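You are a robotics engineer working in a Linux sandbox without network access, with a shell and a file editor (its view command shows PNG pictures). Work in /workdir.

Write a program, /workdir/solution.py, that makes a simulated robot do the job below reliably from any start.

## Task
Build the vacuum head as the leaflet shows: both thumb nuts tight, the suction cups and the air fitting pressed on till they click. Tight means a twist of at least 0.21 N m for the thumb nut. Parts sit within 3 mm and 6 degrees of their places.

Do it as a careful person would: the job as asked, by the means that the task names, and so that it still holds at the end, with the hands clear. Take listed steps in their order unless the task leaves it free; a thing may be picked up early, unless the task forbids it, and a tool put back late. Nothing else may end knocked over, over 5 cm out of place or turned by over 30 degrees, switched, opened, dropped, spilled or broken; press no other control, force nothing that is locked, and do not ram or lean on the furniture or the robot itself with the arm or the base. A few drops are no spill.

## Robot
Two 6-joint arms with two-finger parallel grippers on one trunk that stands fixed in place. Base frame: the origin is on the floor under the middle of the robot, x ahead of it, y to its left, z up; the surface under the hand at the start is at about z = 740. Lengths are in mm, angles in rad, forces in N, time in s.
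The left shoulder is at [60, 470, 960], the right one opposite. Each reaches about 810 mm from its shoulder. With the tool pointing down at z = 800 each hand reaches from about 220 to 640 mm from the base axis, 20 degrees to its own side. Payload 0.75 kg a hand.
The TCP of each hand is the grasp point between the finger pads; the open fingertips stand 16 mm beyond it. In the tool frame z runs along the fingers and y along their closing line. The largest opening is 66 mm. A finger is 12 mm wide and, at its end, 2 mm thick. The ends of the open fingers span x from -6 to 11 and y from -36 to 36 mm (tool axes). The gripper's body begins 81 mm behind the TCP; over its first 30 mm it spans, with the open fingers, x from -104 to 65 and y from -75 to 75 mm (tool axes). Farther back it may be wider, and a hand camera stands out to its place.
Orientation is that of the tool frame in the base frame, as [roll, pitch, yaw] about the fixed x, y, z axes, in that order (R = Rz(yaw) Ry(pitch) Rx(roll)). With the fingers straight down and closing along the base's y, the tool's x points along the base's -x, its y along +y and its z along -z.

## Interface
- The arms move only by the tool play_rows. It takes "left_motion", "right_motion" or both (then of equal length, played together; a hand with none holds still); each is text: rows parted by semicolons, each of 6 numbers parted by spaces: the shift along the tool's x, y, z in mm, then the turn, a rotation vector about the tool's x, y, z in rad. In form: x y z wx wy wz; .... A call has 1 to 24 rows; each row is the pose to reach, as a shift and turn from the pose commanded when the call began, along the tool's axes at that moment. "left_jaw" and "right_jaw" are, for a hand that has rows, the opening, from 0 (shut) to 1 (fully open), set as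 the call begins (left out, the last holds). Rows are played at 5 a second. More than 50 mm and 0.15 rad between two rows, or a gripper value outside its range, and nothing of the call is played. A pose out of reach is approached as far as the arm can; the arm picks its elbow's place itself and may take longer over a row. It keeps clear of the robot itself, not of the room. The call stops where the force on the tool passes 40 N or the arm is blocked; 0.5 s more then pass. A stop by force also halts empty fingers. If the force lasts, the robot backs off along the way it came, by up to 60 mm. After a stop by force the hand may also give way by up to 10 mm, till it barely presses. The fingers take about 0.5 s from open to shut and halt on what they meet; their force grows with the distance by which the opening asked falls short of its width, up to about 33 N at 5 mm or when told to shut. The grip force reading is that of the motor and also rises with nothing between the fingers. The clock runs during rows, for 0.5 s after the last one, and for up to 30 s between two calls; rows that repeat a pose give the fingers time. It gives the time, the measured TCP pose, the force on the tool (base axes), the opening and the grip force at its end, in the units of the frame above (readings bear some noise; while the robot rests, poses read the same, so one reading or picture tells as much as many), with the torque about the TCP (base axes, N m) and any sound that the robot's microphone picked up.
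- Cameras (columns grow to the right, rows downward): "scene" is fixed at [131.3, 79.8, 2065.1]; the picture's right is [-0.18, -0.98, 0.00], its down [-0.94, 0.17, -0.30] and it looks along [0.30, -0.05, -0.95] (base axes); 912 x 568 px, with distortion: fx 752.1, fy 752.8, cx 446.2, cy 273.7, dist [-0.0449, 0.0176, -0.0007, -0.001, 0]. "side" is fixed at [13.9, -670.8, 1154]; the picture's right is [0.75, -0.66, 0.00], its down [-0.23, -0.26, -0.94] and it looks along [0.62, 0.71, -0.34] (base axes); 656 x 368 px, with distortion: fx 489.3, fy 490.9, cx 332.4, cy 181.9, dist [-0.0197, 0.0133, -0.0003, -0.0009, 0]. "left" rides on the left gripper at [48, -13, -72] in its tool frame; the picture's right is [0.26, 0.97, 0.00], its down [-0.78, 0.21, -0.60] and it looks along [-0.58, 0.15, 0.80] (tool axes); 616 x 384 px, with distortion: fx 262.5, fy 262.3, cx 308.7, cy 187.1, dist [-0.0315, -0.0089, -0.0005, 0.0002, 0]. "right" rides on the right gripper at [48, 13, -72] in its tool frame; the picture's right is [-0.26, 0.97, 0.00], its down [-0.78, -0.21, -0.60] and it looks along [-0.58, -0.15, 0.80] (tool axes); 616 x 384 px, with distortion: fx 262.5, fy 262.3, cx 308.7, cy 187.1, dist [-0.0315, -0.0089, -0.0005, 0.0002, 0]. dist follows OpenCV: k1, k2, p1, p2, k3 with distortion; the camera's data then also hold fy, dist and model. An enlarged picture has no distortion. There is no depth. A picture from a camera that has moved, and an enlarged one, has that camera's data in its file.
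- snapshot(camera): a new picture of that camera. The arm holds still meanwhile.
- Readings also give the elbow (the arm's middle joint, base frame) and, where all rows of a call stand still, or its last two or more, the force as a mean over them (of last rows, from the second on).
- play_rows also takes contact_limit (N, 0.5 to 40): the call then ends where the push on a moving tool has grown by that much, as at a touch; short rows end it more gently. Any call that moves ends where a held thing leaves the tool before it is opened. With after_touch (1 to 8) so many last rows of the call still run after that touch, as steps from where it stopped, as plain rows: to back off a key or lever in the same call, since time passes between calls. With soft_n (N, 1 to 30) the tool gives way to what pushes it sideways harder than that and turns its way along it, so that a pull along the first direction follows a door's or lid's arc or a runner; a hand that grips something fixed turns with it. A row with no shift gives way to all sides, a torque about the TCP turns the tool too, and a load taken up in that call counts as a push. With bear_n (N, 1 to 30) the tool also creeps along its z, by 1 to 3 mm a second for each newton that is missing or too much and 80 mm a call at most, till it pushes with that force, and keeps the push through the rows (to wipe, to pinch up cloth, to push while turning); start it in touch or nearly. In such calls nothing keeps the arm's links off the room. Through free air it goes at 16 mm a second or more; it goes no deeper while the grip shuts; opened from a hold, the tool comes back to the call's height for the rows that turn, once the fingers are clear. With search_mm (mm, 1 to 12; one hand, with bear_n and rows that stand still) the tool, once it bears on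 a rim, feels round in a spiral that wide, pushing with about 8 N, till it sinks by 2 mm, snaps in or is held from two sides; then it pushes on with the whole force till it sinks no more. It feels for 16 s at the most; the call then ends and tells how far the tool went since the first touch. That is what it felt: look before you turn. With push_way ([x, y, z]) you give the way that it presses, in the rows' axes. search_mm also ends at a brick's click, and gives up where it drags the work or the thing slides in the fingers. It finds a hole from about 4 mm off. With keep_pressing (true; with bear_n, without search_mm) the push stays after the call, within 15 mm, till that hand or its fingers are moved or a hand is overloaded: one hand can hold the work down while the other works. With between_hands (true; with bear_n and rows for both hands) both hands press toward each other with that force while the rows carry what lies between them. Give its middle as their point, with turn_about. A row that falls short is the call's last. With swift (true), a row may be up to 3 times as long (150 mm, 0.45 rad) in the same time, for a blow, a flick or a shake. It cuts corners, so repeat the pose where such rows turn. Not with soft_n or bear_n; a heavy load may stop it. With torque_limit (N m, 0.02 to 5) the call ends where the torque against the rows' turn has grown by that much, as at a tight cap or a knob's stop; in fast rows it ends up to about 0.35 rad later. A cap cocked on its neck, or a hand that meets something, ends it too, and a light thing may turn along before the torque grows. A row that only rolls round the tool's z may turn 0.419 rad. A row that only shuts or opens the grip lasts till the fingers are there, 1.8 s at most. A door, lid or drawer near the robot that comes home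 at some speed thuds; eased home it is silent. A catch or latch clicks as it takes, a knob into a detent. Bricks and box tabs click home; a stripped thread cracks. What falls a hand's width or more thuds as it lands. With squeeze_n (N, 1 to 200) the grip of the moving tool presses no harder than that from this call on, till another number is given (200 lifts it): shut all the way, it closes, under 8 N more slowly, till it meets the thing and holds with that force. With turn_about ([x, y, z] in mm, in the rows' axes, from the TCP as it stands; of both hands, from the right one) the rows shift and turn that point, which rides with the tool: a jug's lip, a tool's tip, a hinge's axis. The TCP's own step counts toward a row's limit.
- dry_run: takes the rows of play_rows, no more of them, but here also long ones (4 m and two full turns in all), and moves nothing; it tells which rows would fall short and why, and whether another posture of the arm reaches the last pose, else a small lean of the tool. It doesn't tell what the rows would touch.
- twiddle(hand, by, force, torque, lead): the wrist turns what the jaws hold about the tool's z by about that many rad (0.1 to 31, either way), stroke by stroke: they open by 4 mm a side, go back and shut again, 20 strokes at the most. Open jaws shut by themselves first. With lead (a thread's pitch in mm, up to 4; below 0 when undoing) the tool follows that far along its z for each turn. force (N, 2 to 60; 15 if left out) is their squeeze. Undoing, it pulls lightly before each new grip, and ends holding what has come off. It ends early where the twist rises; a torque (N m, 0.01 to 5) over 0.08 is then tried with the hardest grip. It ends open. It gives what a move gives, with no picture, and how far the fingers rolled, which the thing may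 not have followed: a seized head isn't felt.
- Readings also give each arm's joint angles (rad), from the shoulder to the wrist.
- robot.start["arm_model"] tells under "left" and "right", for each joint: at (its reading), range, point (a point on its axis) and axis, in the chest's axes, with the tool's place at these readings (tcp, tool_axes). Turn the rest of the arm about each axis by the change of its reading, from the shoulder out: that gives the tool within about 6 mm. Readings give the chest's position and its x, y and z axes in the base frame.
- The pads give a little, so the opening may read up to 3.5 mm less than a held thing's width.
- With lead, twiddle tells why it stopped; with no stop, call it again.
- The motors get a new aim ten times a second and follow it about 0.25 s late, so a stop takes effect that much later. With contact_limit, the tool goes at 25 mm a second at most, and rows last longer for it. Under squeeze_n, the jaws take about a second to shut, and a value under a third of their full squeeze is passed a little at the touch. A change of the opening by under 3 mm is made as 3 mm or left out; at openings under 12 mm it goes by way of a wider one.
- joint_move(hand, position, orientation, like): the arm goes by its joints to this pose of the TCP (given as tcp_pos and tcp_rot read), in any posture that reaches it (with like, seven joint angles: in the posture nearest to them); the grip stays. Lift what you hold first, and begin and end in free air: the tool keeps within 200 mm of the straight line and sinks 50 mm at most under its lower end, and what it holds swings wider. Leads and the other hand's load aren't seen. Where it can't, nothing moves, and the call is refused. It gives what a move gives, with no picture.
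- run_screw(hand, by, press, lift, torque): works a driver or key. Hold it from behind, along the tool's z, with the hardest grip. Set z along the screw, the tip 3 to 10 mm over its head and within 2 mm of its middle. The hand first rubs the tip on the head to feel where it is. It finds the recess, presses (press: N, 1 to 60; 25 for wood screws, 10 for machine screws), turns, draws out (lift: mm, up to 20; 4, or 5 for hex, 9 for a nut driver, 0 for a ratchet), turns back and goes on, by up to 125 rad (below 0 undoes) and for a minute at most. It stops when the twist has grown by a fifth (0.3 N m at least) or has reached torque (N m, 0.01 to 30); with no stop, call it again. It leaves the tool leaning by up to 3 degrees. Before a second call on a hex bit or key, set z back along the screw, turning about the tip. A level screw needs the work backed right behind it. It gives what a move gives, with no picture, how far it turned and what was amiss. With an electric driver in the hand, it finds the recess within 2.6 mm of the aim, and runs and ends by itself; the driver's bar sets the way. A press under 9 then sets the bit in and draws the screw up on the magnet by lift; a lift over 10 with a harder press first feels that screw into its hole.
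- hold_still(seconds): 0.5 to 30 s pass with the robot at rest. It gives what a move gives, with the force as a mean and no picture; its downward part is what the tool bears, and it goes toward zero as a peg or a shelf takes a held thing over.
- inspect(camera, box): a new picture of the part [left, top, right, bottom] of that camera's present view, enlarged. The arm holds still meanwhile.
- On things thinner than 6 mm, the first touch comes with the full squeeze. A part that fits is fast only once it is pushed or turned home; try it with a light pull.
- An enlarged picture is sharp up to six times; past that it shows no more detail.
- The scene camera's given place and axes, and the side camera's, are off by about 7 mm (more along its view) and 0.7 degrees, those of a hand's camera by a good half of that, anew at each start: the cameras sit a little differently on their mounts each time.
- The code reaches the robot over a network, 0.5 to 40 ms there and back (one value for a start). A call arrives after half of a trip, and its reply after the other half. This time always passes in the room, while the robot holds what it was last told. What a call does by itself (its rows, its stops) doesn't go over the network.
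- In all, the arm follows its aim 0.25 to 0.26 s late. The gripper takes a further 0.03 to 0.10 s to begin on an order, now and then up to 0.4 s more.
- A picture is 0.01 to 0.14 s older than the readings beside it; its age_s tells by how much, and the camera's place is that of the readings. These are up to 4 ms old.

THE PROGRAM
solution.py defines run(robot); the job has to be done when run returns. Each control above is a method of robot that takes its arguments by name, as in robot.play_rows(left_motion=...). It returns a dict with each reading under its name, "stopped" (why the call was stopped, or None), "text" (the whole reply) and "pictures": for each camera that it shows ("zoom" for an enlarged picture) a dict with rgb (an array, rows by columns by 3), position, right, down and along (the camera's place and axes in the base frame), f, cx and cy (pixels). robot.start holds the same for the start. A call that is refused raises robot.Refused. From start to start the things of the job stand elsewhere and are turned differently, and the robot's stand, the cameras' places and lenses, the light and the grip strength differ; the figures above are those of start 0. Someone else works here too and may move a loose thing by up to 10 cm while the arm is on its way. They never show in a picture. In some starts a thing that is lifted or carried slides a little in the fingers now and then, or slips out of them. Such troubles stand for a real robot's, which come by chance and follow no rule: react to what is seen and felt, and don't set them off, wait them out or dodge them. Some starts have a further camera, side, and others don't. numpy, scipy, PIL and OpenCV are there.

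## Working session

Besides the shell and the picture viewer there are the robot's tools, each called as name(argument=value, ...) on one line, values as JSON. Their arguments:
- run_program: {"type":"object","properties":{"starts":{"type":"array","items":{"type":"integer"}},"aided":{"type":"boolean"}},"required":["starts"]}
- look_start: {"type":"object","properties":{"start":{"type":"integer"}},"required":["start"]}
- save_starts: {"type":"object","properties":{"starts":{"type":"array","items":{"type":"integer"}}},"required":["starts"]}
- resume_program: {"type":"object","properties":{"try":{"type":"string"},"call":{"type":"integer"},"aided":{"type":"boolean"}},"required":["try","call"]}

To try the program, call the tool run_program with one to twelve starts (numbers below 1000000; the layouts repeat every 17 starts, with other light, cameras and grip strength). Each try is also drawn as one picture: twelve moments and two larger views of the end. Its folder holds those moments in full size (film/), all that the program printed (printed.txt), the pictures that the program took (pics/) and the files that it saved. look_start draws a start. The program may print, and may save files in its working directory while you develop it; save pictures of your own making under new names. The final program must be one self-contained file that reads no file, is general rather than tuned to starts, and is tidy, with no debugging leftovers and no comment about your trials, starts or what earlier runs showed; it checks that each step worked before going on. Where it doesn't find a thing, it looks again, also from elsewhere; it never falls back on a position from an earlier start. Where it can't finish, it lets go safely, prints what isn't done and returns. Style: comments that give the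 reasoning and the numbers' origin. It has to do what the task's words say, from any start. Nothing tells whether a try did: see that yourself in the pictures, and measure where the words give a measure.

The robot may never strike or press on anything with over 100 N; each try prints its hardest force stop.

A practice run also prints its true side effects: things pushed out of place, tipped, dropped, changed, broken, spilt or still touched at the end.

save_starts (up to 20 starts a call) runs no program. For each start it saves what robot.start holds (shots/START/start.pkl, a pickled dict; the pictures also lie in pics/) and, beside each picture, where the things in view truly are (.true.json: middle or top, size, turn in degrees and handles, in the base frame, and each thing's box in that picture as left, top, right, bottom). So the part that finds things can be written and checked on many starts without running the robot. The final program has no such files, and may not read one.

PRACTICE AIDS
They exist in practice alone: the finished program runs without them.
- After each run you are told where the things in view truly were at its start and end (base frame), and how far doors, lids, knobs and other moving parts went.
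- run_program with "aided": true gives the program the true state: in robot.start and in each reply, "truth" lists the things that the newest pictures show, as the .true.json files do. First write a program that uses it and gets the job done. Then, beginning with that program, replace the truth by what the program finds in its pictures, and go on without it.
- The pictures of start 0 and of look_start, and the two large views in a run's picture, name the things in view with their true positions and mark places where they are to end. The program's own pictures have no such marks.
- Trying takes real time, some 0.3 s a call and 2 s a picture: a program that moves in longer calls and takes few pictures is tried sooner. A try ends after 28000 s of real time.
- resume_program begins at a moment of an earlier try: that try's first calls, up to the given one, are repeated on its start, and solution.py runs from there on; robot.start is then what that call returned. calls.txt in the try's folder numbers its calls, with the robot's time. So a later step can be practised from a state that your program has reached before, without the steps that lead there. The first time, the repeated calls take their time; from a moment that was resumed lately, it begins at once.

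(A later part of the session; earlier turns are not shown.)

```bash
cd /workdir; cat dev/mk.sh; cat dev/a_geom.py dev/b_shapes.py dev/c_fit.py
```

```text
#!/bin/bash
# usage: mk.sh [file...]   (library + given files -> solution.py)
cd /workdir/dev; cat a_geom.py b_shapes.py c_fit.py d_find.py e_arm.py f_bench.py g_hand.py h_site.py i_fit.py j_job.py "$@" > ../solution.py; python3 -m py_compile ../solution.py
import math

import cv2
import numpy as np
from scipy.ndimage import gaussian_filter1d
from scipy.spatial import ConvexHull, cKDTree
from scipy.spatial.transform import Rotation

# ---------------------------------------------------------------- geometry
# Poses are 4x4 matrices, lengths mm, angles rad unless a name says degrees.

TABLE_Z = 740.0
DEG = math.pi / 180
UP = np.array([0.0, 0.0, 1.0])


def rot(vector):
    return cv2.Rodrigues(np.asarray(vector, float))[0]


def rot_vector(matrix):
    return Rotation.from_matrix(matrix).as_rotvec()


def pose(place=(0, 0, 0), turn=None):
    out = np.eye(4)
    out[:3, 3] = place
    if turn is not None:
        out[:3, :3] = turn
    return out


def flat_pose(x, y, z, yaw=0.0):
    return pose((x, y, z), rot((0, 0, yaw)))


def inverse(T):
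    return pose(-T[:3, :3].T @ T[:3, 3], T[:3, :3].T)


def apply(T, points):
    return np.asarray(points, float) @ T[:3, :3].T + T[:3, 3]


def difference(A, B):
    """Shift and rotation vector, in base axes, that take pose B to pose A."""
    return np.r_[A[:3, 3] - B[:3, 3], rot_vector(A[:3, :3] @ B[:3, :3].T)]


def nudged(T, step):
    """T shifted by step[:3] and turned about its own origin by step[3:] (base axes)."""
    return pose(T[:3, 3] + step[:3], rot(step[3:]) @ T[:3, :3])


def shifted(T, x=0.0, y=0.0, z=0.0):
    return pose(T[:3, 3] + (x, y, z), T[:3, :3])


def yaw_of(T):
    return math.atan2(T[1, 0], T[0, 0])


def tilt_of(T):
    return math.acos(min(1.0, max(-1.0, T[2, 2])))


def wrap(angle, period=2 * math.pi):
    return (angle + period / 2) % period - period / 2


def norm(vector):
    return float(np.linalg.norm(vector))


def skew(v):
    return np.array([[0, -v[2], v[1]], [v[2], 0, -v[0]], [-v[1], v[0], 0]])


def grid(xs, ys, zs):
    return np.stack(np.meshgrid(xs, ys, zs), -1).reshape(-1, 3).astype(float)


class Picture:
    """An undistorted picture with its pinhole camera; `pose` is the camera's as the robot gives it."""

    def __init__(self, data):
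        rgb = np.ascontiguousarray(data["rgb"])
        self.K = np.array([[data["f"], 0, data["cx"]], [0, data.get("fy", data["f"]), data["cy"]], [0, 0, 1.0]])
        if data.get("dist") is not None:
            size = rgb.shape[1::-1]
            maps = cv2.initUndistortRectifyMap(self.K, np.asarray(data["dist"], float), None, self.K, size, cv2.CV_32FC1)
            rgb = cv2.remap(rgb, *maps, cv2.INTER_CUBIC, borderMode=cv2.BORDER_REPLICATE)
        self.rgb = rgb.astype(np.float32)
        self.height, self.width = rgb.shape[:2]
        self.f = float(data["f"])
        axes = np.array([data["right"], data["down"], data["along"]], float).T
        self.pose = pose(data["position"], Rotation.from_matrix(axes).as_matrix())

    def project(self, in_camera):
        depth = np.maximum(in_camera[..., 2:], 1.0)
        return in_camera[..., :2] / depth * np.diag(self.K)[:2] + self.K[:2, 2]

    def rays(self, pixels):
        flat = (np.asarray(pixels, float) - self.K[:2, 2]) / np.diag(self.K)[:2]
        return np.concatenate([flat, np.ones(flat.shape[:-1] + (1,))], -1)

    def inside(self, pixels, margin=0):
        return ((pixels >= margin) & (pixels <= (self.width - 1 - margin, self.height - 1 - margin))).all(-1)


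# ---------------------------------------------------------------- shapes
# Each shape has its origin in the middle of its foot, x along its length, z up.
# The dimensions are measured on enlarged pictures of the parts.

class Shape:
    """Convex solids, which hide what is behind them, and the edges that a picture shows."""

    def __init__(self, colour=None):
        self.colour = colour
        self.solids, self.lines, self.arcs, self.cones = [], [], [], []

    def solid(self, corners):
        corners = np.asarray(corners, float)
        self.solids.append((corners, np.unique(ConvexHull(corners).equations.round(5), axis=0)))
        everything = np.vstack([c for c, _ in self.solids])
        self.low, self.high = everything.min(0), everything.max(0)
        self.middle = (self.low + self.high) / 2
        self.radius = float(np.hypot(*everything[:, :2].T).max())
        return self

    def prism(self, outline, z0, z1, upright_edges=True):
        for (x, y), (u, v) in zip(outline, np.roll(outline, 1, 0)):
            self.lines += [((x, y, z), (u, v, z)) for z in (z0, z1)]
            if upright_edges:
                self.lines.append(((x, y, z0), (x, y, z1)))
        return self.solid([(x, y, z) for x, y in outline for z in (z0, z1)])

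    def slab(self, length, width, height):
        return self.prism(np.array([(1, 1), (-1, 1), (-1, -1), (1, -1)]) * (length / 2, width / 2), 0, height)

    def round(self, z0, r0, z1, r1=None, x=0.0, y=0.0, rims=(0, 1)):
        """An upright cylinder or cone; `rims` names its ends that show as edges (0 lower, 1 upper)."""
        ends = ((z0, r0), (z1, r0 if r1 is None else r1))
        self.cones.append((x, y) + ends[0] + ends[1])
        for end in rims:
            self.ring(*ends[end], x, y)
        return self.solid([(x + u, y + v, z) for z, r in ends for u, v in polygon(r, 20)])

    def ring(self, z, r, x=0.0, y=0.0, start=0.0, end=2 * math.pi):
        self.arcs.append((x, y, z, r, start, end))
        return self

    def edges(self, eye, spacing):
        """Points along all edges and outlines as seen from `eye`, their tangents and their edge's number."""
        lines = list(self.lines)
        for x, y, z0, r0, z1, r1 in self.cones:
            cosine = (r0 + (r1 - r0) / (z1 - z0) * (eye[2] - z0)) / max(math.hypot(eye[0] - x, eye[1] - y), 1e-6)
            if abs(cosine) < 1:
                for side in (-1, 1):
                    a = math.atan2(eye[1] - y, eye[0] - x) + side * math.acos(cosine)
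                    lines.append([(x + r * math.cos(a), y + r * math.sin(a), z) for z, r in ((z0, r0), (z1, r1))])
        curves = []
        for a, b in np.array(lines, float).reshape(-1, 2, 3):
            count = max(1, round(norm(b - a) / spacing))
            curves.append((a + np.outer((np.arange(count) + 0.5) / count, b - a), np.tile((b - a) / norm(b - a), (count, 1))))
        for x, y, z, r, start, end in self.arcs:
            count = max(6, round(r * (end - start) / spacing))
            a = start + (np.arange(count) + 0.5) / count * (end - start)
            curves.append((np.c_[x + r * np.cos(a), y + r * np.sin(a), 0 * a + z], np.c_[-np.sin(a), np.cos(a), 0 * a]))
        numbers = np.concatenate([np.full(len(p), i) for i, (p, _) in enumerate(curves)])
        return np.vstack([p for p, _ in curves]), np.vstack([t for _, t in curves]), numbers

    def hides(self, points, eye, grow):
        """Which points lie behind or inside the shape, grown by `grow`, as seen from `eye`."""
        hidden = np.zeros(len(points), bool)
        sight = eye - points
        along = np.clip(((self.middle - points) * sight).sum(1) / (sight ** 2).sum(1), 0, 1)
        near = np.linalg.norm(points + along[:, None] * sight - self.middle, axis=1) < norm(self.high - self.middle) + 2
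        for _, planes in self.solids:
            start = points[near] @ planes[:, :3].T + planes[:, 3] - grow
            slope = sight[near] @ planes[:, :3].T + 1e-12
            crossing = -start / slope
            enters = np.where(slope < 0, crossing, 0).max(1, initial=0)
            leaves = np.where(slope > 0, crossing, 1).min(1, initial=1)
            hidden[near] |= enters < leaves
        return hidden


def polygon(radius, sides):
    a = np.arange(sides) * 2 * math.pi / sides
    return radius * np.c_[np.cos(a), np.sin(a)]


STUDS = (-78.0, 78.0)                # along the flange
GUIDES = (-32.0, 0.0, 32.0)          # the plungers' holes, along the block
SOCKETS = (-63.0, -21.0, 21.0, 63.0)  # along the holder: three plungers, then the fitting
BOSS_Y, BOSS_TOP = -41.0, 25.8
FLANGE_TOP, STUD_TOP = 12.0, 58.0
BLOCK_HEIGHT, KEEPER_HEIGHT, NUT_HEIGHT = 24.0, 10.0, 16.0
PLUNGER_HEIGHT, NIPPLE = 58.0, 8.0
SPIGOT = 12.0                        # the fitting's thin end


def flange_shape():
    """A bar across a 24-sided disc whose upper rim is broken; of each, only the edges outside the other show."""
    shape = Shape("pale").slab(191, 51, FLANGE_TOP - 0.3)
    shape.lines = [(a, b) for a, b in shape.lines if a[0] == b[0]]
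    discs = (polygon(56, 24), 0), (polygon(55.5, 24), FLANGE_TOP - 0.5)
    shape.solid([(x, y, z) for disc, z in discs for x, y in disc])
    for disc, z in discs:
        side = np.vstack([(95.5, 25.5), (49.5, 25.5), disc[2:11], (-49.5, 25.5), (-95.5, 25.5)])
        shape.lines += [((*a * sign, z), (*b * sign, z)) for a, b in zip(side, side[1:]) for sign in (-1, 1)]
    for degrees in (50, 90, 130, 230, 310):
        shape.ring(FLANGE_TOP, 3.45, 45 * math.cos(degrees * DEG), 45 * math.sin(degrees * DEG))
    for x in STUDS:
        shape.round(FLANGE_TOP, 4, STUD_TOP - 2.5, x=x, rims=(0,)).round(STUD_TOP - 2.5, 4, STUD_TOP, 3.0, x=x, rims=(1,))
    return shape.round(FLANGE_TOP, 11, BOSS_TOP, y=BOSS_Y).ring(BOSS_TOP, 4.2, y=BOSS_Y)


def plate_shape(colour, width, height, guide_radius):
    shape = Shape(colour).slab(188, width, height)
    for x in STUDS:
        shape.ring(height, 4.5, x)
    for x in GUIDES:
        shape.ring(height, guide_radius, x)
    return shape


SHAPES = {
    "flange": flange_shape(),
    "block": plate_shape("green", 44, BLOCK_HEIGHT, 8.25),
    "keeper": plate_shape("dark", 30, KEEPER_HEIGHT, 6.55),
    "holder": Shape("grey").slab(170, 50, 20),
    "plunger": Shape("brass").round(0, 8, 23.5).round(23.5, 6, 48.5, rims=()).round(48.5, 6, 50, 4.8, rims=(1,))
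    .round(50, 3.5, 56.5, rims=()).round(56.5, 3.5, PLUNGER_HEIGHT, 2.4, rims=(1,)),
    "nut": Shape("red").prism(polygon(14, 12), 4.8, NUT_HEIGHT, False).round(4.8, 13.7, NUT_HEIGHT, rims=())
    .ring(NUT_HEIGHT, 4.4),
    "cup": Shape("blue").round(0, 8, 10, rims=(0,)).round(10, 8, 13.3, 11, rims=(1,)).round(13.3, 11, 17, 6.5, rims=())
    .round(17, 6.5, 23, 11, rims=(1,)),
    "fitting": Shape().round(0, 4, SPIGOT, rims=(0,)).round(SPIGOT, 8, 32).round(33.5, 7.5, 37).ring(37, 3),
}


def finger_shape(side):
    """One finger in the tool frame with the jaws shut (side -1 or 1), measured in the hand pictures.
    Its three straight edges near the tip show where the camera sits on its mount."""
    shape = Shape()
    mirror = np.array([1, side, 1])
    tip = np.array([(0.2, 0, 15.8), (10, 0, 15.8), (0.2, 2, 15.8), (10, 2, 15.8)])
    shape.solid(np.vstack([tip, [(19.6, 4.5, -32), (19.6, 23, -32), (-27, 7.5, -60), (-27, 35, -60)]]) * mirror)
    shape.solid(np.array([(x, y, z) for y in (6, 32) for x, z in
                          ((14, -26), (23, -33), (27, -40), (26, -47), (-5, -75), (-27, -60))]) * mirror)
    shape.lines = [(a * mirror, b * mirror) for a, b in np.array(
        [(tip[0], tip[1]), (tip[0], (-16.3, 4.5, -30)), (tip[3], (15.6, 14.2, -12))])]
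    return shape


FINGERS = {side: finger_shape(side) for side in (-1, 1)}


# ---------------------------------------------------------------- fitting shapes to a picture

class Thing:
    """Something with a pose: a part, a finger, a camera."""

    def __init__(self, kind, T, shape=None):
        self.kind, self.pose, self.shape = kind, T, shape or SHAPES.get(kind)
        self.expected = self.matched = 0  # edge points that the last picture should show, and did

    @property
    def place(self):
        return self.pose[:3, 3]

    @property
    def support(self):
        return self.matched / max(1, self.expected)


def spread(shift, turn_degrees):
    """Six standard deviations from a shift and a turn, each one number or three."""
    return np.r_[np.broadcast_to(shift, 3), np.broadcast_to(turn_degrees, 3) * DEG]


class Tie:
    """What is known before the picture: `thing` lies at `offset` from `base` (None: the base frame),
    within `sigma` in the axes of `base`."""

    def __init__(self, thing, base, sigma, offset=None):
        self.thing, self.base, self.sigma = thing, base, sigma
        if offset is None:
            offset = inverse(base.pose) @ thing.pose if base else thing.pose.copy()
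        self.offset = offset


class Edges:
    """The edge points of the things that a camera should see, and the edges that its picture has near them."""

    def __init__(self, picture, camera, things, screens, spacing):
        self.picture, self.camera, self.things = picture, camera, things
        eye = camera.place
        parts = []
        for i, thing in enumerate(things):
            step = spacing * max(norm(apply(thing.pose, thing.shape.middle) - eye) - 20, 40) / picture.f
            points, tangents, numbers = thing.shape.edges(apply(inverse(thing.pose), eye), step)
            parts.append((points, tangents, numbers + 1000 * i, np.full(len(points), i)))
        self.points, self.tangents, self.curve, self.owner = (np.concatenate(p) for p in zip(*parts))
        self.project()
        self.keep(picture.inside(self.pixels, 4) & (self.depth > 20))
        hidden = np.zeros(len(self.points), bool)
        for thing, grow in [(t, -0.25) for t in things] + [(t, 0.6) for t in screens]:
            back = inverse(thing.pose)
            hidden |= thing.shape.hides(apply(back, self.world), apply(back, eye), grow)
        self.keep(~hidden)
        # Two edges side by side within 2.5 px blur into one that belongs to neither.
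        a, b = cKDTree(self.pixels).query_pairs(2.5, output_type="ndarray").T
        offset = self.pixels[a] - self.pixels[b]
        across = np.abs((offset * self.normals[a]).sum(1))
        twin = (self.curve[a] != self.curve[b]) & (np.abs((self.normals[a] * self.normals[b]).sum(1)) > 0.9) & (across > 0.5)
        self.keep(~np.isin(np.arange(len(self.points)), np.r_[a[twin], b[twin]]))

    def keep(self, chosen):
        for name in ("points", "tangents", "curve", "owner", "world", "pixels", "normals", "depth"):
            setattr(self, name, getattr(self, name)[chosen])

    def project(self):
        poses = np.array([t.pose for t in self.things])[self.owner]
        self.world = np.einsum("nij,nj->ni", poses[:, :3, :3], self.points) + poses[:, :3, 3]
        back = inverse(self.camera.pose)
        seen = apply(back, self.world)
        self.depth, self.pixels = seen[:, 2], self.picture.project(seen)
        ahead = self.picture.project(apply(back, self.world + 0.01 * np.einsum("nij,nj->ni", poses[:, :3, :3], self.tangents)))
        along = (ahead - self.pixels) / (np.linalg.norm(ahead - self.pixels, axis=1, keepdims=True) + 1e-9)
        self.normals = np.c_[-along[:, 1], along[:, 0]]

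    def search(self, reach):
        """Across each edge point, find the colour step that is both strong and near."""
        t = np.arange(-reach - 3, reach + 3.01, 0.5)
        across = self.pixels[:, None] + t[:, None] * self.normals[:, None]
        along = np.c_[self.normals[:, 1], -self.normals[:, 0]][:, None]
        profile = sum(cv2.remap(self.picture.rgb, (across + s * along).astype(np.float32), None, cv2.INTER_LINEAR,
                                borderMode=cv2.BORDER_REPLICATE) for s in (-1.2, 0, 1.2)) / 3
        slope = np.linalg.norm(gaussian_filter1d(profile, 1.6, axis=1, order=1), axis=2) * 2
        strength = slope / (gaussian_filter1d(profile.mean(2), 3, axis=1) + 60)
        peak = (slope > np.roll(slope, 1, 1)) & (slope >= np.roll(slope, -1, 1)) & (np.abs(t) <= reach)
        score = np.where(peak & (slope > 4), np.sqrt(strength) * np.exp(-(t / reach) ** 2), 0)
        rows, best = np.arange(len(score)), score.argmax(1)
        before, at, after = (slope[rows, np.clip(best + k, 0, len(t) - 1)] for k in (-1, 0, 1))
        fine = t[best] + 0.25 * (before - after) / np.minimum(before - 2 * at + after, -1e-6)
        self.found = self.pixels + fine[:, None] * self.normals
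        self.trust = np.where(score.max(1) > 0, np.clip(strength[rows, best] / 0.08, 0.1, 1), 0)

    def misses(self):
        return ((self.found - self.pixels) * self.normals).sum(1)


def pixel_rows(picture, camera, world, normals, origins):
    """How far image points move along `normals` for a nudge of their thing, and for a nudge of the camera."""
    seen = apply(inverse(camera.pose), world)
    scaled = normals * np.diag(picture.K)[:2]
    pull = np.c_[scaled, -(scaled * seen[:, :2]).sum(1) / seen[:, 2]] / seen[:, 2:] @ camera.pose[:3, :3].T
    return np.c_[pull, np.cross(world - origins, pull)], -np.c_[pull, np.cross(world - camera.place, pull)]


def adjust(picture, camera, ties, owners, world, normals, misses, weights):
    """One Gauss-Newton step on the poses of all tied things. Returns their covariance."""
    free = list(dict.fromkeys(tie.thing for tie in ties))
    at = {thing: slice(6 * i, 6 * i + 6) for i, thing in enumerate(free)}
    rows = np.zeros((len(world), 6 * len(free)))
    for thing, mine in owners:
        own, cameras = pixel_rows(picture, camera, world[mine], normals[mine], thing.place)
        for part, values in ((thing, own), (camera, cameras)):
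            if part in at:
                rows[mine, at[part]] = values
    matrix, side = rows.T @ (rows * weights[:, None]), rows.T @ (weights * misses)
    for tie in ties:
        frame = tie.base.pose if tie.base else np.eye(4)
        scale = np.kron(np.eye(2), frame[:3, :3].T) / tie.sigma[:, None]
        block = np.zeros((6, 6 * len(free)))
        block[:, at[tie.thing]] = scale
        if tie.base in at:
            carry = np.eye(6)
            carry[:3, 3:] = -skew(tie.thing.place - tie.base.place)
            block[:, at[tie.base]] = -scale @ carry
        matrix += block.T @ block
        side += block.T @ scale @ difference(frame @ tie.offset, tie.thing.pose)
    covariance = np.linalg.inv(matrix)
    step = covariance @ side
    for thing in free:
        thing.pose = nudged(thing.pose, step[at[thing]])
        thing.doubt = np.sqrt(np.diag(covariance)[at[thing]])


def fit_edges(picture, camera, things, ties, screens=(), reaches=(6, 4, 2.5, 2)):
    """Move the tied poses till the things' edges lie on the picture's, searching ever closer (px)."""
    for thing in things:
        thing.expected = thing.matched = 0
    for reach in reaches:
        edges = Edges(picture, camera, things, screens, 2.5)
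        if len(edges.points) < 10:
            return None
        edges.search(reach)
        owners = [(thing, edges.owner == i) for i, thing in enumerate(things)]
        for _ in range(3):
            # Neighbouring points share their errors (0.5 px of blur, 0.1 mm of shape), hence the factor 2.
            sigma = np.hypot(0.5, 0.1 * picture.f / edges.depth)
            misses = edges.misses()
            weights = edges.trust / (1 + (misses / np.maximum(sigma, 0.3 * reach)) ** 2) ** 2 / (2 * sigma) ** 2
            adjust(picture, camera, ties, owners, edges.world, edges.normals, misses, weights)
            edges.project()
    good = (edges.trust > 0) & (np.abs(edges.misses()) < 2 * sigma)
    for thing, mine in owners:
        thing.expected, thing.matched = int(mine.sum()), int(good[mine].sum())
    return edges


def hunt(picture, camera, things, screens, pivot, turns, shifts):
    """Try every turn about `pivot` with every shift, and return the displacement of the things that
    lays most of their edges on edges of the same direction in the picture."""
    edges = Edges(picture, camera, things, screens, 2.5)
    if len(edges.points) < 20:
        return np.eye(4)
    edges.keep(np.unique(np.linspace(0, len(edges.points) - 1, 250).astype(int)))
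    blur = max(1.1, 0.6 * picture.f / np.median(edges.depth))  # so that steps of 1.5 mm miss nothing
    smooth = cv2.GaussianBlur(picture.rgb, (0, 0), blur)
    down, right = np.gradient(np.log(np.maximum(smooth, 0) + 60), axis=(0, 1))
    total = np.sqrt((down ** 2 + right ** 2).sum(2)) + 1e-6
    strength = np.tanh(total * blur / 0.04) * (total / cv2.dilate(total, np.ones((2 * int(blur) + 3,) * 2))) ** 2
    maps = np.array([strength * (np.linalg.norm(right * math.cos(a) + down * math.sin(a), axis=2) / total) ** 6
                     for a in np.arange(12) * math.pi / 12])
    maps[:, silhouettes(picture, camera.pose, screens) > 0] = 0.25
    maps = np.pad(maps, ((0, 0), (1, 1), (1, 1)), constant_values=0.25)
    direction = np.round(np.arctan2(edges.normals[:, 1], edges.normals[:, 0]) * 12 / math.pi).astype(int) % 12
    back, best = inverse(camera.pose), (-1, None)
    for turn in turns:
        seen = apply(back, (edges.world - pivot) @ rot(turn).T + pivot) + (shifts @ back[:3, :3].T)[:, None]
        pixels = np.clip(picture.project(seen) + 1.5, 0, (picture.width + 1, picture.height + 1)).astype(int)
        scores = maps[direction, pixels[..., 1], pixels[..., 0]].mean(1) - 0.003 * np.linalg.norm(shifts, axis=1) - 0.1 * norm(turn)
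        if scores.max() > best[0]:
            best = scores.max(), pose(pivot + shifts[scores.argmax()], rot(turn)) @ pose(-pivot)
    return best[1]
```

```bash
cd /workdir; cat dev/d_find.py dev/e_arm.py
```

```text
# ---------------------------------------------------------------- finding things by colour

def colour_maps(picture, camera_pose):
    """For each colour of the parts, a mask of the picture. Colours are taken against the bench's own,
    which cancels the light and the camera's cast; the limits lie midway between the parts' colours."""
    x, y = np.meshgrid(np.arange(250, 650, 8.0), np.arange(-450, 450, 8.0))
    seen = apply(inverse(camera_pose), np.c_[x.ravel(), y.ravel(), np.full(x.size, TABLE_Z)])
    pixels = picture.project(seen)
    pixels = pixels[picture.inside(pixels) & (seen[:, 2] > 20)].astype(int)
    smooth = cv2.GaussianBlur(np.clip(picture.rgb, 0, 255), (0, 0), 0.8) + 10
    samples = smooth[pixels[:, 1], pixels[:, 0]] if len(pixels) > 50 else smooth[::8, ::8].reshape(-1, 3)
    samples = samples[samples.mean(1) > 0.6 * np.percentile(samples.mean(1), 75)]  # not the black fingers
    warmth = samples[:, 0] / samples[:, 2]
    bench = np.median(samples[warmth >= np.percentile(warmth, 30)], 0)  # nor the white and grey parts
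    level = np.log(smooth / bench)
    r, b, v = level[..., 0] - level[..., 1], level[..., 2] - level[..., 1], level[..., 1]
    neutral = (b - r > 0.13) & (b - r < 0.7) & (b > 0.03)
    return {"bench": (np.abs(r) < 0.1) & (np.abs(b - r) <= 0.13) & (v > -1.0),
            "green": (r < -0.1) & (b < -0.15),
            "blue": b - r >= 0.7,
            "red": (r > 0.22) & (b > -0.15),
            "brass": (r > 0.03) & (b < -0.2),
            "pale": neutral & (v > -0.75),
            "grey": neutral & (v > -1.1) & (v < 0.25),
            "dark": (v < -0.3) & (b - r > 0.03) & (b - r < 0.7)}


def draw(image, picture, to_camera, shape, value, origin=(0, 0)):
    """Fill the shape's silhouette."""
    for corners, _ in shape.solids:
        seen = apply(to_camera, corners)
        if seen[:, 2].min() > 5:
            pixels = np.clip(picture.project(seen) - origin, -2e4, 2e4)
            cv2.fillConvexPoly(image, cv2.convexHull(np.round(pixels * 16).astype(np.int32)), value, cv2.LINE_8, 4)


def silhouettes(picture, camera_pose, things):
    """For each pixel, the number (from 1) of the thing that it shows. Of two, the higher one is in front."""
    labels = np.zeros((picture.height, picture.width), np.uint8)
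    for i in np.argsort([apply(t.pose, t.shape.middle)[2] for t in things]):
        draw(labels, picture, inverse(camera_pose) @ things[i].pose, things[i].shape, int(i) + 1)
    return labels


def shift_scores(labels, number, colour, blind, reach):
    """How well one silhouette, shifted by up to `reach` px, is filled with its colour and rimmed by
    another: 1 at best. Returns the scores and the silhouette's middle, or None if too little shows."""
    inner = (labels == number) & ~blind
    rim = (cv2.dilate(inner.astype(np.uint8), np.ones((9, 9), np.uint8)) > 0) & (labels == 0) & ~blind
    if inner.sum() < 25 or rim.sum() < 25:
        return None
    x, y, w, h = cv2.boundingRect((inner | rim).astype(np.uint8))
    template = (inner / inner.sum() - rim / rim.sum())[y:y + h, x:x + w].astype(np.float32)
    evidence = np.pad(np.where(blind, 0.5, colour).astype(np.float32), reach, constant_values=0.5)
    scores = cv2.matchTemplate(evidence[y:y + h + 2 * reach, x:x + w + 2 * reach], template, cv2.TM_CCORR)
    return scores, np.argwhere(inner).mean(0)[::-1]


def align_roughly(picture, camera, things, screens, ties, turn_degrees):
    """Turn the camera, by up to so many degrees, till the silhouettes meet their colours, then fit all
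    tied poses to where each is found. Returns each thing's score; those out of view have none."""
    colours = colour_maps(picture, camera.pose)
    labels = silhouettes(picture, camera.pose, things)
    blind = silhouettes(picture, camera.pose, screens) > 0 if screens else np.zeros(labels.shape, bool)
    reach = int(1.8 * picture.f * turn_degrees * DEG) + 14
    steps = np.arange(-turn_degrees, turn_degrees + 0.01, 0.75) * DEG
    turns = np.stack(np.meshgrid(steps, steps, steps), -1).reshape(-1, 3)
    total, views = -0.3 * np.linalg.norm(turns, axis=1) / DEG / max(turn_degrees, 3), {}
    for number, thing in enumerate(things, 1):
        found = thing.shape.colour and shift_scores(labels, number, colours[thing.shape.colour], blind, reach)
        if found:
            scores, middle = found
            ray = picture.rays(middle)
            depth = max(40, apply(inverse(camera.pose) @ thing.pose, thing.shape.middle)[2])
            slack = int(min(14, 3 + 7 * picture.f / depth))  # the camera's place is off by some 7 mm as well
            shifts = np.clip(np.round(picture.project((ray + np.cross(turns, ray)) * 100) - middle), -reach, reach).astype(int) + reach
            eased = 0.7 * cv2.dilate(scores, np.ones((2 * slack + 1,) * 2)) + 0.3 * cv2.dilate(scores, np.ones((5, 5)))
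            total = total + np.maximum(eased[shifts[:, 1], shifts[:, 0]], 0.2)
            views[thing] = scores, middle, depth, slack, shifts
    result, sightings = {}, []
    for thing, (scores, middle, depth, slack, shifts) in views.items():
        low = np.maximum(shifts[total.argmax()] - slack, 0)
        _, result[thing], _, peak = cv2.minMaxLoc(scores[low[1]:low[1] + 2 * slack + 1, low[0]:low[0] + 2 * slack + 1])
        if result[thing] > 0.35:
            point = apply(inverse(thing.pose) @ camera.pose, picture.rays(middle) * depth)
            sightings.append((thing, point, middle + low + peak - reach, 1.5 + 0.02 * thing.shape.radius * picture.f / depth))
    for _ in range(4 if sightings else 0):
        world = np.repeat([apply(thing.pose, point) for thing, point, _, _ in sightings], 2, 0)
        misses = (np.array([s[2] for s in sightings]) - picture.project(apply(inverse(camera.pose), world[::2]))).ravel()
        owners = [(s[0], np.arange(len(world)) // 2 == i) for i, s in enumerate(sightings)]
        adjust(picture, camera, ties, owners, world, np.tile(np.eye(2), (len(sightings), 1)), misses,
               np.repeat([s[3] ** -2.0 for s in sightings], 2))
    return result


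# The part of the bench where things are looked for: all that the arms reach, and 10 cm more.
SEARCH_X, SEARCH_Y, CELL = (200, 790), (-560, 560), 2.0


def from_above(picture, camera_pose, mask, z, unseen=0.0):
    """A mask of the picture laid out on the level plane at height z; rows run along y, columns along x."""
    x, y = np.meshgrid(np.arange(*SEARCH_X, CELL), np.arange(*SEARCH_Y, CELL))
    seen = apply(inverse(camera_pose), np.stack([x, y, np.full(x.shape, z)], -1))
    pixels = np.where(seen[..., 2:] > 20, picture.project(seen), -9).astype(np.float32)
    return cv2.remap(mask.astype(np.float32), pixels, None, cv2.INTER_LINEAR, borderValue=unseen)


def footprint(outlines, half, grow=0):
    """Convex outlines filled, in cells, and grown by so many of them."""
    image = np.zeros((2 * half + 1,) * 2, np.uint8)
    for points in outlines:
        cv2.fillConvexPoly(image, cv2.convexHull(np.round((points / CELL + half) * 16).astype(np.int32)), 1, cv2.LINE_8, 4)
    return cv2.dilate(image, cv2.getStructuringElement(cv2.MORPH_ELLIPSE, (2 * grow + 1,) * 2)).astype(np.float32)


def find_on_bench(picture, camera_pose, own, bench, solids, count):
    """The likeliest places of some solids, as (score, pose): their silhouette filled by the mask `own` and with
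    `bench` all round it. The leaflet's drawings have paper round them and so don't count."""
    z = np.mean(solids[0][:, 2])
    own, bench = (from_above(picture, camera_pose, mask, TABLE_Z + z, unseen) for mask, unseen in ((own, 0.3), (bench, 0.5)))
    slant = camera_pose[:2, 2] / -camera_pose[2, 2]  # how far the camera's view displaces what is 1 mm higher
    radius = np.hypot(*np.vstack(solids)[:, :2].T).max()
    best, best_yaw = np.full(own.shape, -9, np.float32), np.zeros(own.shape)
    for yaw in np.arange(-180, 0, 3) * DEG if radius > 20 else [0.0]:
        outlines = [(corners @ rot((0, 0, yaw)).T)[:, :2] + (corners[:, 2:] - z) * slant for corners in solids]
        half = int(np.abs(np.vstack(outlines)).max() / CELL) + 9
        inner, close, far = (footprint(outlines, half, grow) for grow in (0, 2, 7))
        ring = (far - close) / (far - close).sum()
        score = cv2.filter2D(own, -1, inner / inner.sum() - ring) * cv2.filter2D(bench, -1, ring)
        best_yaw[score > best] = yaw
        best = np.maximum(best, score)
    found = []
    for _ in range(count):
        _, score, _, (column, row) = cv2.minMaxLoc(best)
        found.append((score, flat_pose(SEARCH_X[0] + column * CELL, SEARCH_Y[0] + row * CELL, TABLE_Z, best_yaw[row, column])))
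        cv2.circle(best, (column, row), int(min(1.6 * radius, 90) / CELL), -9, -1)
    return found


# ---------------------------------------------------------------- the arms

JOINTS = [0, 1, 3, 4, 5, 6]  # waist, shoulder, elbow, forearm, wrist, roll; the readings' third entry is idle
FULL_OPENING = 66.0
# A joint rests this far past its command under the arm's weight, and trails it by its play
# in the direction of its last move (rad). Both are first guesses, refined after every free move.
SAG = np.array([0, 0.020, 0.009, 0, 0.005, 0])
PLAY = np.array([0.004, 0.013, 0.007, 0.003, 0.003, 0.005])
STIFFNESS = np.array([43, 265, 227, 10.4, 37, 10.4]) * 1000  # N mm per rad of command beyond the play
READING_ERROR = np.array([0.7, 0.5, 0.8, 2.5, 2.0, 2.0]) * DEG  # typical, of each joint
STRAIGHT_ELBOW = 0.197  # the elbow's reading with the arm stretched


class Trouble(Exception):
    """A step did not work."""


def downward(heading, lean=0.0):
    """The tool pointing down with its camera looking along `heading`, the tip leaning that way by `lean`."""
    return rot((0, 0, heading)) @ rot((0, -lean, 0)) @ np.diag([-1.0, 1.0, -1.0])


def between(A, B, share):
    return nudged(A, share * difference(B, A))


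class Arm:
    """Moves the tool to true poses: it allows for what the readings miss, which the pictures
    tell, and for the joints' sag and play, which the readings tell."""

    def __init__(self, robot, side):
        self.robot, self.side = robot, side
        model, chest = robot.start["arm_model"][side], np.array(robot.start["chest position"])
        self.home, self.limits = np.array(model["at"])[JOINTS], np.array(model["range"])[JOINTS]
        self.points, self.axes = np.array(model["point"])[JOINTS] + chest, np.array(model["axis"])[JOINTS]
        self.axes /= np.linalg.norm(self.axes, axis=1, keepdims=True)
        self.home_pose = pose(model["tcp"] + chest, Rotation.from_matrix(np.array(model["tool_axes"]).T).as_matrix())
        self.shoulder = self.points[1]
        self.offsets, self.shift = np.zeros(6), np.zeros(3)  # true less read: joint angles, then what remains
        self.seen_at = None  # the joint angles at the last picture that bore these out
        self.slack = np.c_[-SAG, PLAY]  # command less reading = slack @ (1, way), for each joint
        self.slack_doubt = np.tile(np.diag([0.008, 0.003]) ** 2, (6, 1, 1))
        self.way = np.zeros(6)  # each joint's last direction
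        self.held, self.clicked = None, False
        self.read(robot.start)
        self.aim = self.q + self.slack[:, 0]  # the commanded joint angles, from which rows count
        self.mount = inverse(self.tool) @ Picture(robot.start["pictures"][side]).pose

    def forward(self, q):
        """The tool's pose at these joint angles, and its Jacobian."""
        T, axes, points = np.eye(4), np.zeros((6, 3)), np.zeros((6, 3))
        for i in range(6):
            axes[i], points[i] = T[:3, :3] @ self.axes[i], apply(T, self.points[i])
            turn = rot(self.axes[i] * (q[i] - self.home[i]))
            T = T @ pose(self.points[i] - turn @ self.points[i], turn)
        T = T @ self.home_pose
        return T, np.c_[np.cross(axes, T[:3, 3] - points), axes].T

    def backward(self, T, q):
        """The joint angles near q for a pose; None if it is out of reach."""
        for _ in range(25):
            now, jacobian = self.forward(q)
            step = np.linalg.lstsq(jacobian, difference(T, now), rcond=1e-7)[0]
            q = q + step / max(1, np.abs(step).max() / 0.3)
            q[2] = max(q[2], STRAIGHT_ELBOW + 0.05)
            if np.abs(step).max() < 1e-4:
                return q
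        return None

    def true_pose(self, q):
        return shifted(self.forward(q + self.offsets)[0], *self.shift)

    def joints_for(self, T, near=None, bend=0.25):
        """The readings at which the tool truly has this pose, with the elbow bent by at least `bend`
        and every joint a fifth of that off its stops. Plans ask for more of it than the moves that carry them out."""
        wrist = apply(T, (0, 0, -200)) - self.shoulder
        if norm(wrist) > 625:
            return None
        if near is None:
            waist = math.atan2(wrist[1], wrist[0])
            near = np.array([waist, 0.5, 1.2, 0, 1.2, wrap(waist - math.atan2(-T[0, 1], T[1, 1]))])
        q = self.backward(shifted(T, *-self.shift), near + self.offsets)
        if q is None or q[2] < STRAIGHT_ELBOW + bend or abs(q[3]) > 1.4:
            return None
        q = q - self.offsets
        return q if ((q > self.limits[:, 0] + bend / 5) & (q < self.limits[:, 1] - bend / 5)).all() else None

    def read(self, reply):
        self.reply = reply
        angles = np.array(reply[self.side + "_joint angles"])[JOINTS]
        read = pose(reply[self.side + "_tcp_pos"], Rotation.from_euler("xyz", reply[self.side + "_tcp_rot"]).as_matrix())
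        # The angles come in steps of 1.5 mrad, the pose with 0.3 mm of noise: their mean is better than either.
        from_pose = self.backward(read, angles)
        self.q = angles if from_pose is None else (angles + from_pose) / 2
        self.tool = self.true_pose(self.q)
        self.width, self.force = reply[self.side + "_width"], np.array(reply[self.side + "_force"])
        self.listen(reply)

    def listen(self, reply):
        self.clicked |= any(line.startswith("heard") and ("snap" in line or "click" in line)
                            for line in reply.get("text", "").splitlines())

    def correct(self, T):
        """A picture has shown that the tool is truly at T: share the error among its likely sources."""
        scale = np.r_[READING_ERROR, [3.0] * 3]
        for _ in range(3):
            sources = np.c_[self.forward(self.q + self.offsets)[1], np.eye(6)[:, :3]] * scale
            step = scale * np.linalg.lstsq(sources, difference(T, self.tool), rcond=None)[0]
            self.offsets, self.shift = self.offsets + step[:6], self.shift + step[6:]
            self.tool = self.true_pose(self.q)
        self.seen_at = self.q

    def doubt(self):
        """How well the tool's true pose is known: it fades with the way gone since the last picture."""
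        if self.seen_at is None:
            return spread(5, 3)
        gone = min(1.0, np.abs(self.q - self.seen_at) @ (2, 2, 1, 1, 1, 0.5))
        return spread(0.4 + 2.5 * gone, 0.15 + 0.5 * gone)

    def send(self, rows, **options):
        """Returns whether the rows ran to their end."""
        try:
            self.read(self.robot.play_rows(**{self.side + "_motion": rows}, **options))
        except self.robot.Refused as refusal:
            raise Trouble("the %s arm refused a move: %s" % (self.side, refusal))
        if self.reply["stopped"]:
            self.lose_aim()
        return not self.reply["stopped"]

    def play(self, aims, opening=None, free=True, **options):
        """Command a series of joint angles. In `free` air the outcome tells about sag and play."""
        before = self.q
        if opening is not None:
            options[self.side + "_jaw"] = float(np.clip(opening / FULL_OPENING, 0, 1))
        for first in range(0, len(aims), 24):
            back = inverse(self.forward(self.aim)[0])
            rows = [difference(back @ self.forward(aim)[0], np.eye(4)) for aim in aims[first:first + 24]]
            text = "; ".join(" ".join("%.5f" % value for value in row) for row in rows)
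            if not self.send(text, **options):
                return False
            self.aim = aims[first:first + 24][-1]
        if free:
            self.learn(self.q - before)
        return True

    def lose_aim(self):
        """After a stop or a call that steers by itself, the command lies somewhere near the reading."""
        self.aim, self.way, self.slack[:, 0] = self.q - SAG, np.zeros(6), -SAG
        self.slack_doubt[:, 0, 0] += 0.01 ** 2

    def learn(self, moved):
        """A Kalman step for each joint that slid, or should have: its command then lies at the play's edge."""
        self.slack_doubt[:, 0, 0] += (0.001 + 0.01 * min(0.6, np.abs(moved).sum())) ** 2
        for j in range(6):
            row = np.array([1, self.way[j]])
            surprise = self.aim[j] - self.q[j] - self.slack[j] @ row
            if moved[j] * self.way[j] > 0.002 or surprise * self.way[j] > 0:
                gain = self.slack_doubt[j] @ row / (row @ self.slack_doubt[j] @ row + 0.003 ** 2)
                self.slack[j] += gain * surprise
                self.slack_doubt[j] -= np.outer(gain, row @ self.slack_doubt[j])
        self.slack[:, 1] = np.clip(self.slack[:, 1], 0.4 * PLAY, 2 * PLAY)
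        # No joint sags 0.04 rad more than expected: beyond that it is the command that was misjudged.
        excess = self.slack[:, 0] - np.clip(self.slack[:, 0], -SAG - 0.04, -SAG + 0.04)
        self.aim, self.slack[:, 0] = self.aim - excess, self.slack[:, 0] - excess

    def follow(self, path, opening=None, free=True, **options):
        """Go through a series of readings, each joint's command leading by its play."""
        aims, last = [], self.q
        for q in path:
            self.way = np.where(np.abs(q - last) > 0.001, np.sign(q - last), self.way)
            last = np.where(np.abs(q - last) > 0.001, q, last)
            aims.append(q + self.slack[:, 0] + self.slack[:, 1] * self.way)
        return self.play(self.spaced(aims + aims[-1:]), opening, free, **options)

    def spaced(self, aims):
        """With commands put in between wherever two lie farther apart than rows may."""
        out = []
        for last, aim in zip([self.aim] + aims, aims):
            gap = difference(self.forward(aim)[0], self.forward(last)[0])
            count = int(max(norm(gap[:3]) / 42, norm(gap[3:]) / 0.125)) + 1
            out += [last + (aim - last) * (i + 1) / count for i in range(count)]
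        return out

    def line(self, start, q, goal, step):
        gap = difference(goal, start)
        count, path = int(max(norm(gap[:3]) / step, norm(gap[3:]) / 0.1)) + 1, []
        for i in range(count):
            q = self.joints_for(between(start, goal, (i + 1) / count), q, bend=0.1)
            if q is None:
                raise Trouble("the %s arm doesn't reach %s" % (self.side, goal[:3, 3].round()))
            path.append(q)
        return path

    def move(self, goal, step=15.0, opening=None, free=True, **options):
        """Along a straight line, `step` mm a row."""
        return self.follow(self.line(self.tool, self.q, goal, step), opening, free, **options)

    def swing(self, goal, opening=None):
        """By the joints, between two poses that are high enough; eased at both ends."""
        q = self.joints_for(goal, bend=0.1)
        if q is None:
            raise Trouble("the %s arm doesn't reach %s" % (self.side, goal[:3, 3].round()))
        count = int(max(norm(goal[:3, 3] - self.tool[:3, 3]) / 22, np.abs(q - self.q).max() / 0.09)) + 2
        shares = (1 - np.cos(np.arange(1, count + 1) / count * math.pi)) / 2
        return self.follow([self.q + (q - self.q) * share for share in shares], opening)

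    def inch(self, step, point, free=True, push=None):
        """Shift `point`, which rides with the tool, by a few millimetres and turn about the upright.
        The waist and the wrist have the least play, so they do the level part. The shoulder's play is
        14 mm of height: it moves only for more than a trifle, and is commanded `push` mm deeper."""
        jacobian = self.forward(self.q + self.offsets)[1]
        rows = np.vstack([jacobian[:3] - skew(point - self.tool[:3, 3]) @ jacobian[3:], jacobian[5]])
        turns_back = step[2] * self.way[1] > 0
        used, counts = ([0, 1, 4, 5], [0, 1, 2, 3]) if abs(step[2]) > (2 if turns_back else 0.8) or push is not None else ([0, 4, 5], [0, 1, 3])
        change = np.zeros(6)
        change[used] = np.linalg.solve(rows[np.ix_(counts, used)], step[counts])
        change[1] -= (push or 0) / rows[2, 1]
        active = np.abs(change) > (0.0005, 0, 0, 0, 0.0015, 0.003)
        # On turning back only 3/4 of the play is crossed at once, as overshooting would cost another turn.
        crossed = np.where(change * self.way < 0, 0.75, 1.0)
        self.way = np.where(active, np.sign(change), self.way)
        aim = np.where(active, self.q + change + self.slack[:, 0] + self.slack[:, 1] * self.way * crossed, self.aim)
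        aim[2], self.way[2] = self.q[2] + self.slack[2, 0], 0
        return self.play(self.spaced([aim]), free=free)

    def error(self, goal, point):
        """What `point` (tool frame) lacks in x, y and z, and the tool in its turn about the upright."""
        return np.r_[apply(goal, point) - apply(self.tool, point), difference(goal, self.tool)[5]]

    def settle(self, goal, point, across=1.0, height=2.0, turn=0.6 * DEG, tries=7, free=True):
        """Inch the tool till `point` (tool frame) lies where it does at `goal`."""
        for _ in range(tries):
            error = self.error(goal, point)
            if norm(error[:2]) < across and abs(error[2]) < height and abs(error[3]) < turn:
                return True
            self.inch(error, apply(self.tool, point), free)
        return False

    def sink(self, goal, point, contact=math.inf):
        """Straight down to `goal` in steps of 1.5 mm, so that the tool keeps its place within a millimetre and
        presses only with some 6 N on what stops it. More than `contact` mm above the goal, a stall is
        taken for the shoulder's play. Returns whether it got there."""
        stalls = 0
        for _ in range(24):
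            error = self.error(goal, point)
            if error[2] > -0.5 or stalls >= (3 if -error[2] < contact else 6):
                break
            self.inch(np.r_[error[:2], -1.5, error[3]], apply(self.tool, point), free=False, push=1.2 * stalls)
            stalls = stalls + 1 if self.error(goal, point)[2] - error[2] < 0.5 else 0
        return self.error(goal, point)[2] > -0.5

    def haul(self, goal):
        """Move against friction. Sideways the arm gives 10 mm for each newton, so what it trails is added on."""
        self.move(goal, step=6, free=False)
        q = self.line(self.tool, self.q, goal, 50)[-1]
        for _ in range(3):
            if self.reply["stopped"] or norm(goal[:2, 3] - self.tool[:2, 3]) < 3:
                break
            self.play(self.spaced([self.aim + (q - self.q) * share for share in (0.2, 0.4, 0.6, 0.8, 0.8)]), free=False)

    def press(self, goal, point, newtons):
        """Command `goal` and, on top of it, what the joints will yield under a downward push at `point`
        (tool frame). So the push is upright, where a plainly deeper command would drag inward and tip the tool."""
        q = self.line(self.tool, self.q, goal, 50)[-1]
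        T, jacobian = self.forward(q + self.offsets)
        force = -UP * newtons
        yields = jacobian.T @ np.r_[force, np.cross(T[:3, :3] @ point, force)] / STIFFNESS
        self.way = np.clip((q - self.q + yields) / 0.003, -1, 1)
        aim = q + yields + self.slack[:, 0] + self.slack[:, 1] * self.way
        return self.play(self.spaced([self.aim + (aim - self.aim) * share for share in (0.25, 0.5, 0.75, 1, 1)]), free=False)

    def relax(self):
        """Bring the command back to where the tool is, so that nothing springs when the fingers open."""
        middle, play = self.q + self.slack[:, 0], self.slack[:, 1]
        self.play(self.spaced([np.clip(self.aim, middle - 0.7 * play, middle + 0.7 * play)]), free=False)

    def jaws(self, opening, **options):
        self.play([self.aim] * 4, opening, free=False, **options)

    def roll(self, angle, step=0.4, **options):
        """Turn the last joint alone. Returns whether the whole turn was made."""
        count = max(1, math.ceil(abs(angle) / step))
        text = "; ".join("0 0 0 0 0 %.4f" % (angle * min(1, (i + 1) / count)) for i in range(count + 1))
        self.way[5], self.aim = np.sign(angle), self.aim + np.eye(6)[5] * angle
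        return self.send(text, **options)

    def twist(self):
        """The torque with which the tool screws in, N m."""
        return -float(np.array(self.reply[self.side + "_ft_torque"]) @ self.tool[:3, 2])

    def search(self, width, newtons):
        """The robot's own spiral search, pressing straight down."""
        self.send("; ".join(["0 0 0 0 0 0"] * 5), bear_n=newtons, search_mm=width, push_way=list(self.tool[:3, :3].T @ -UP))
        self.lose_aim()
```

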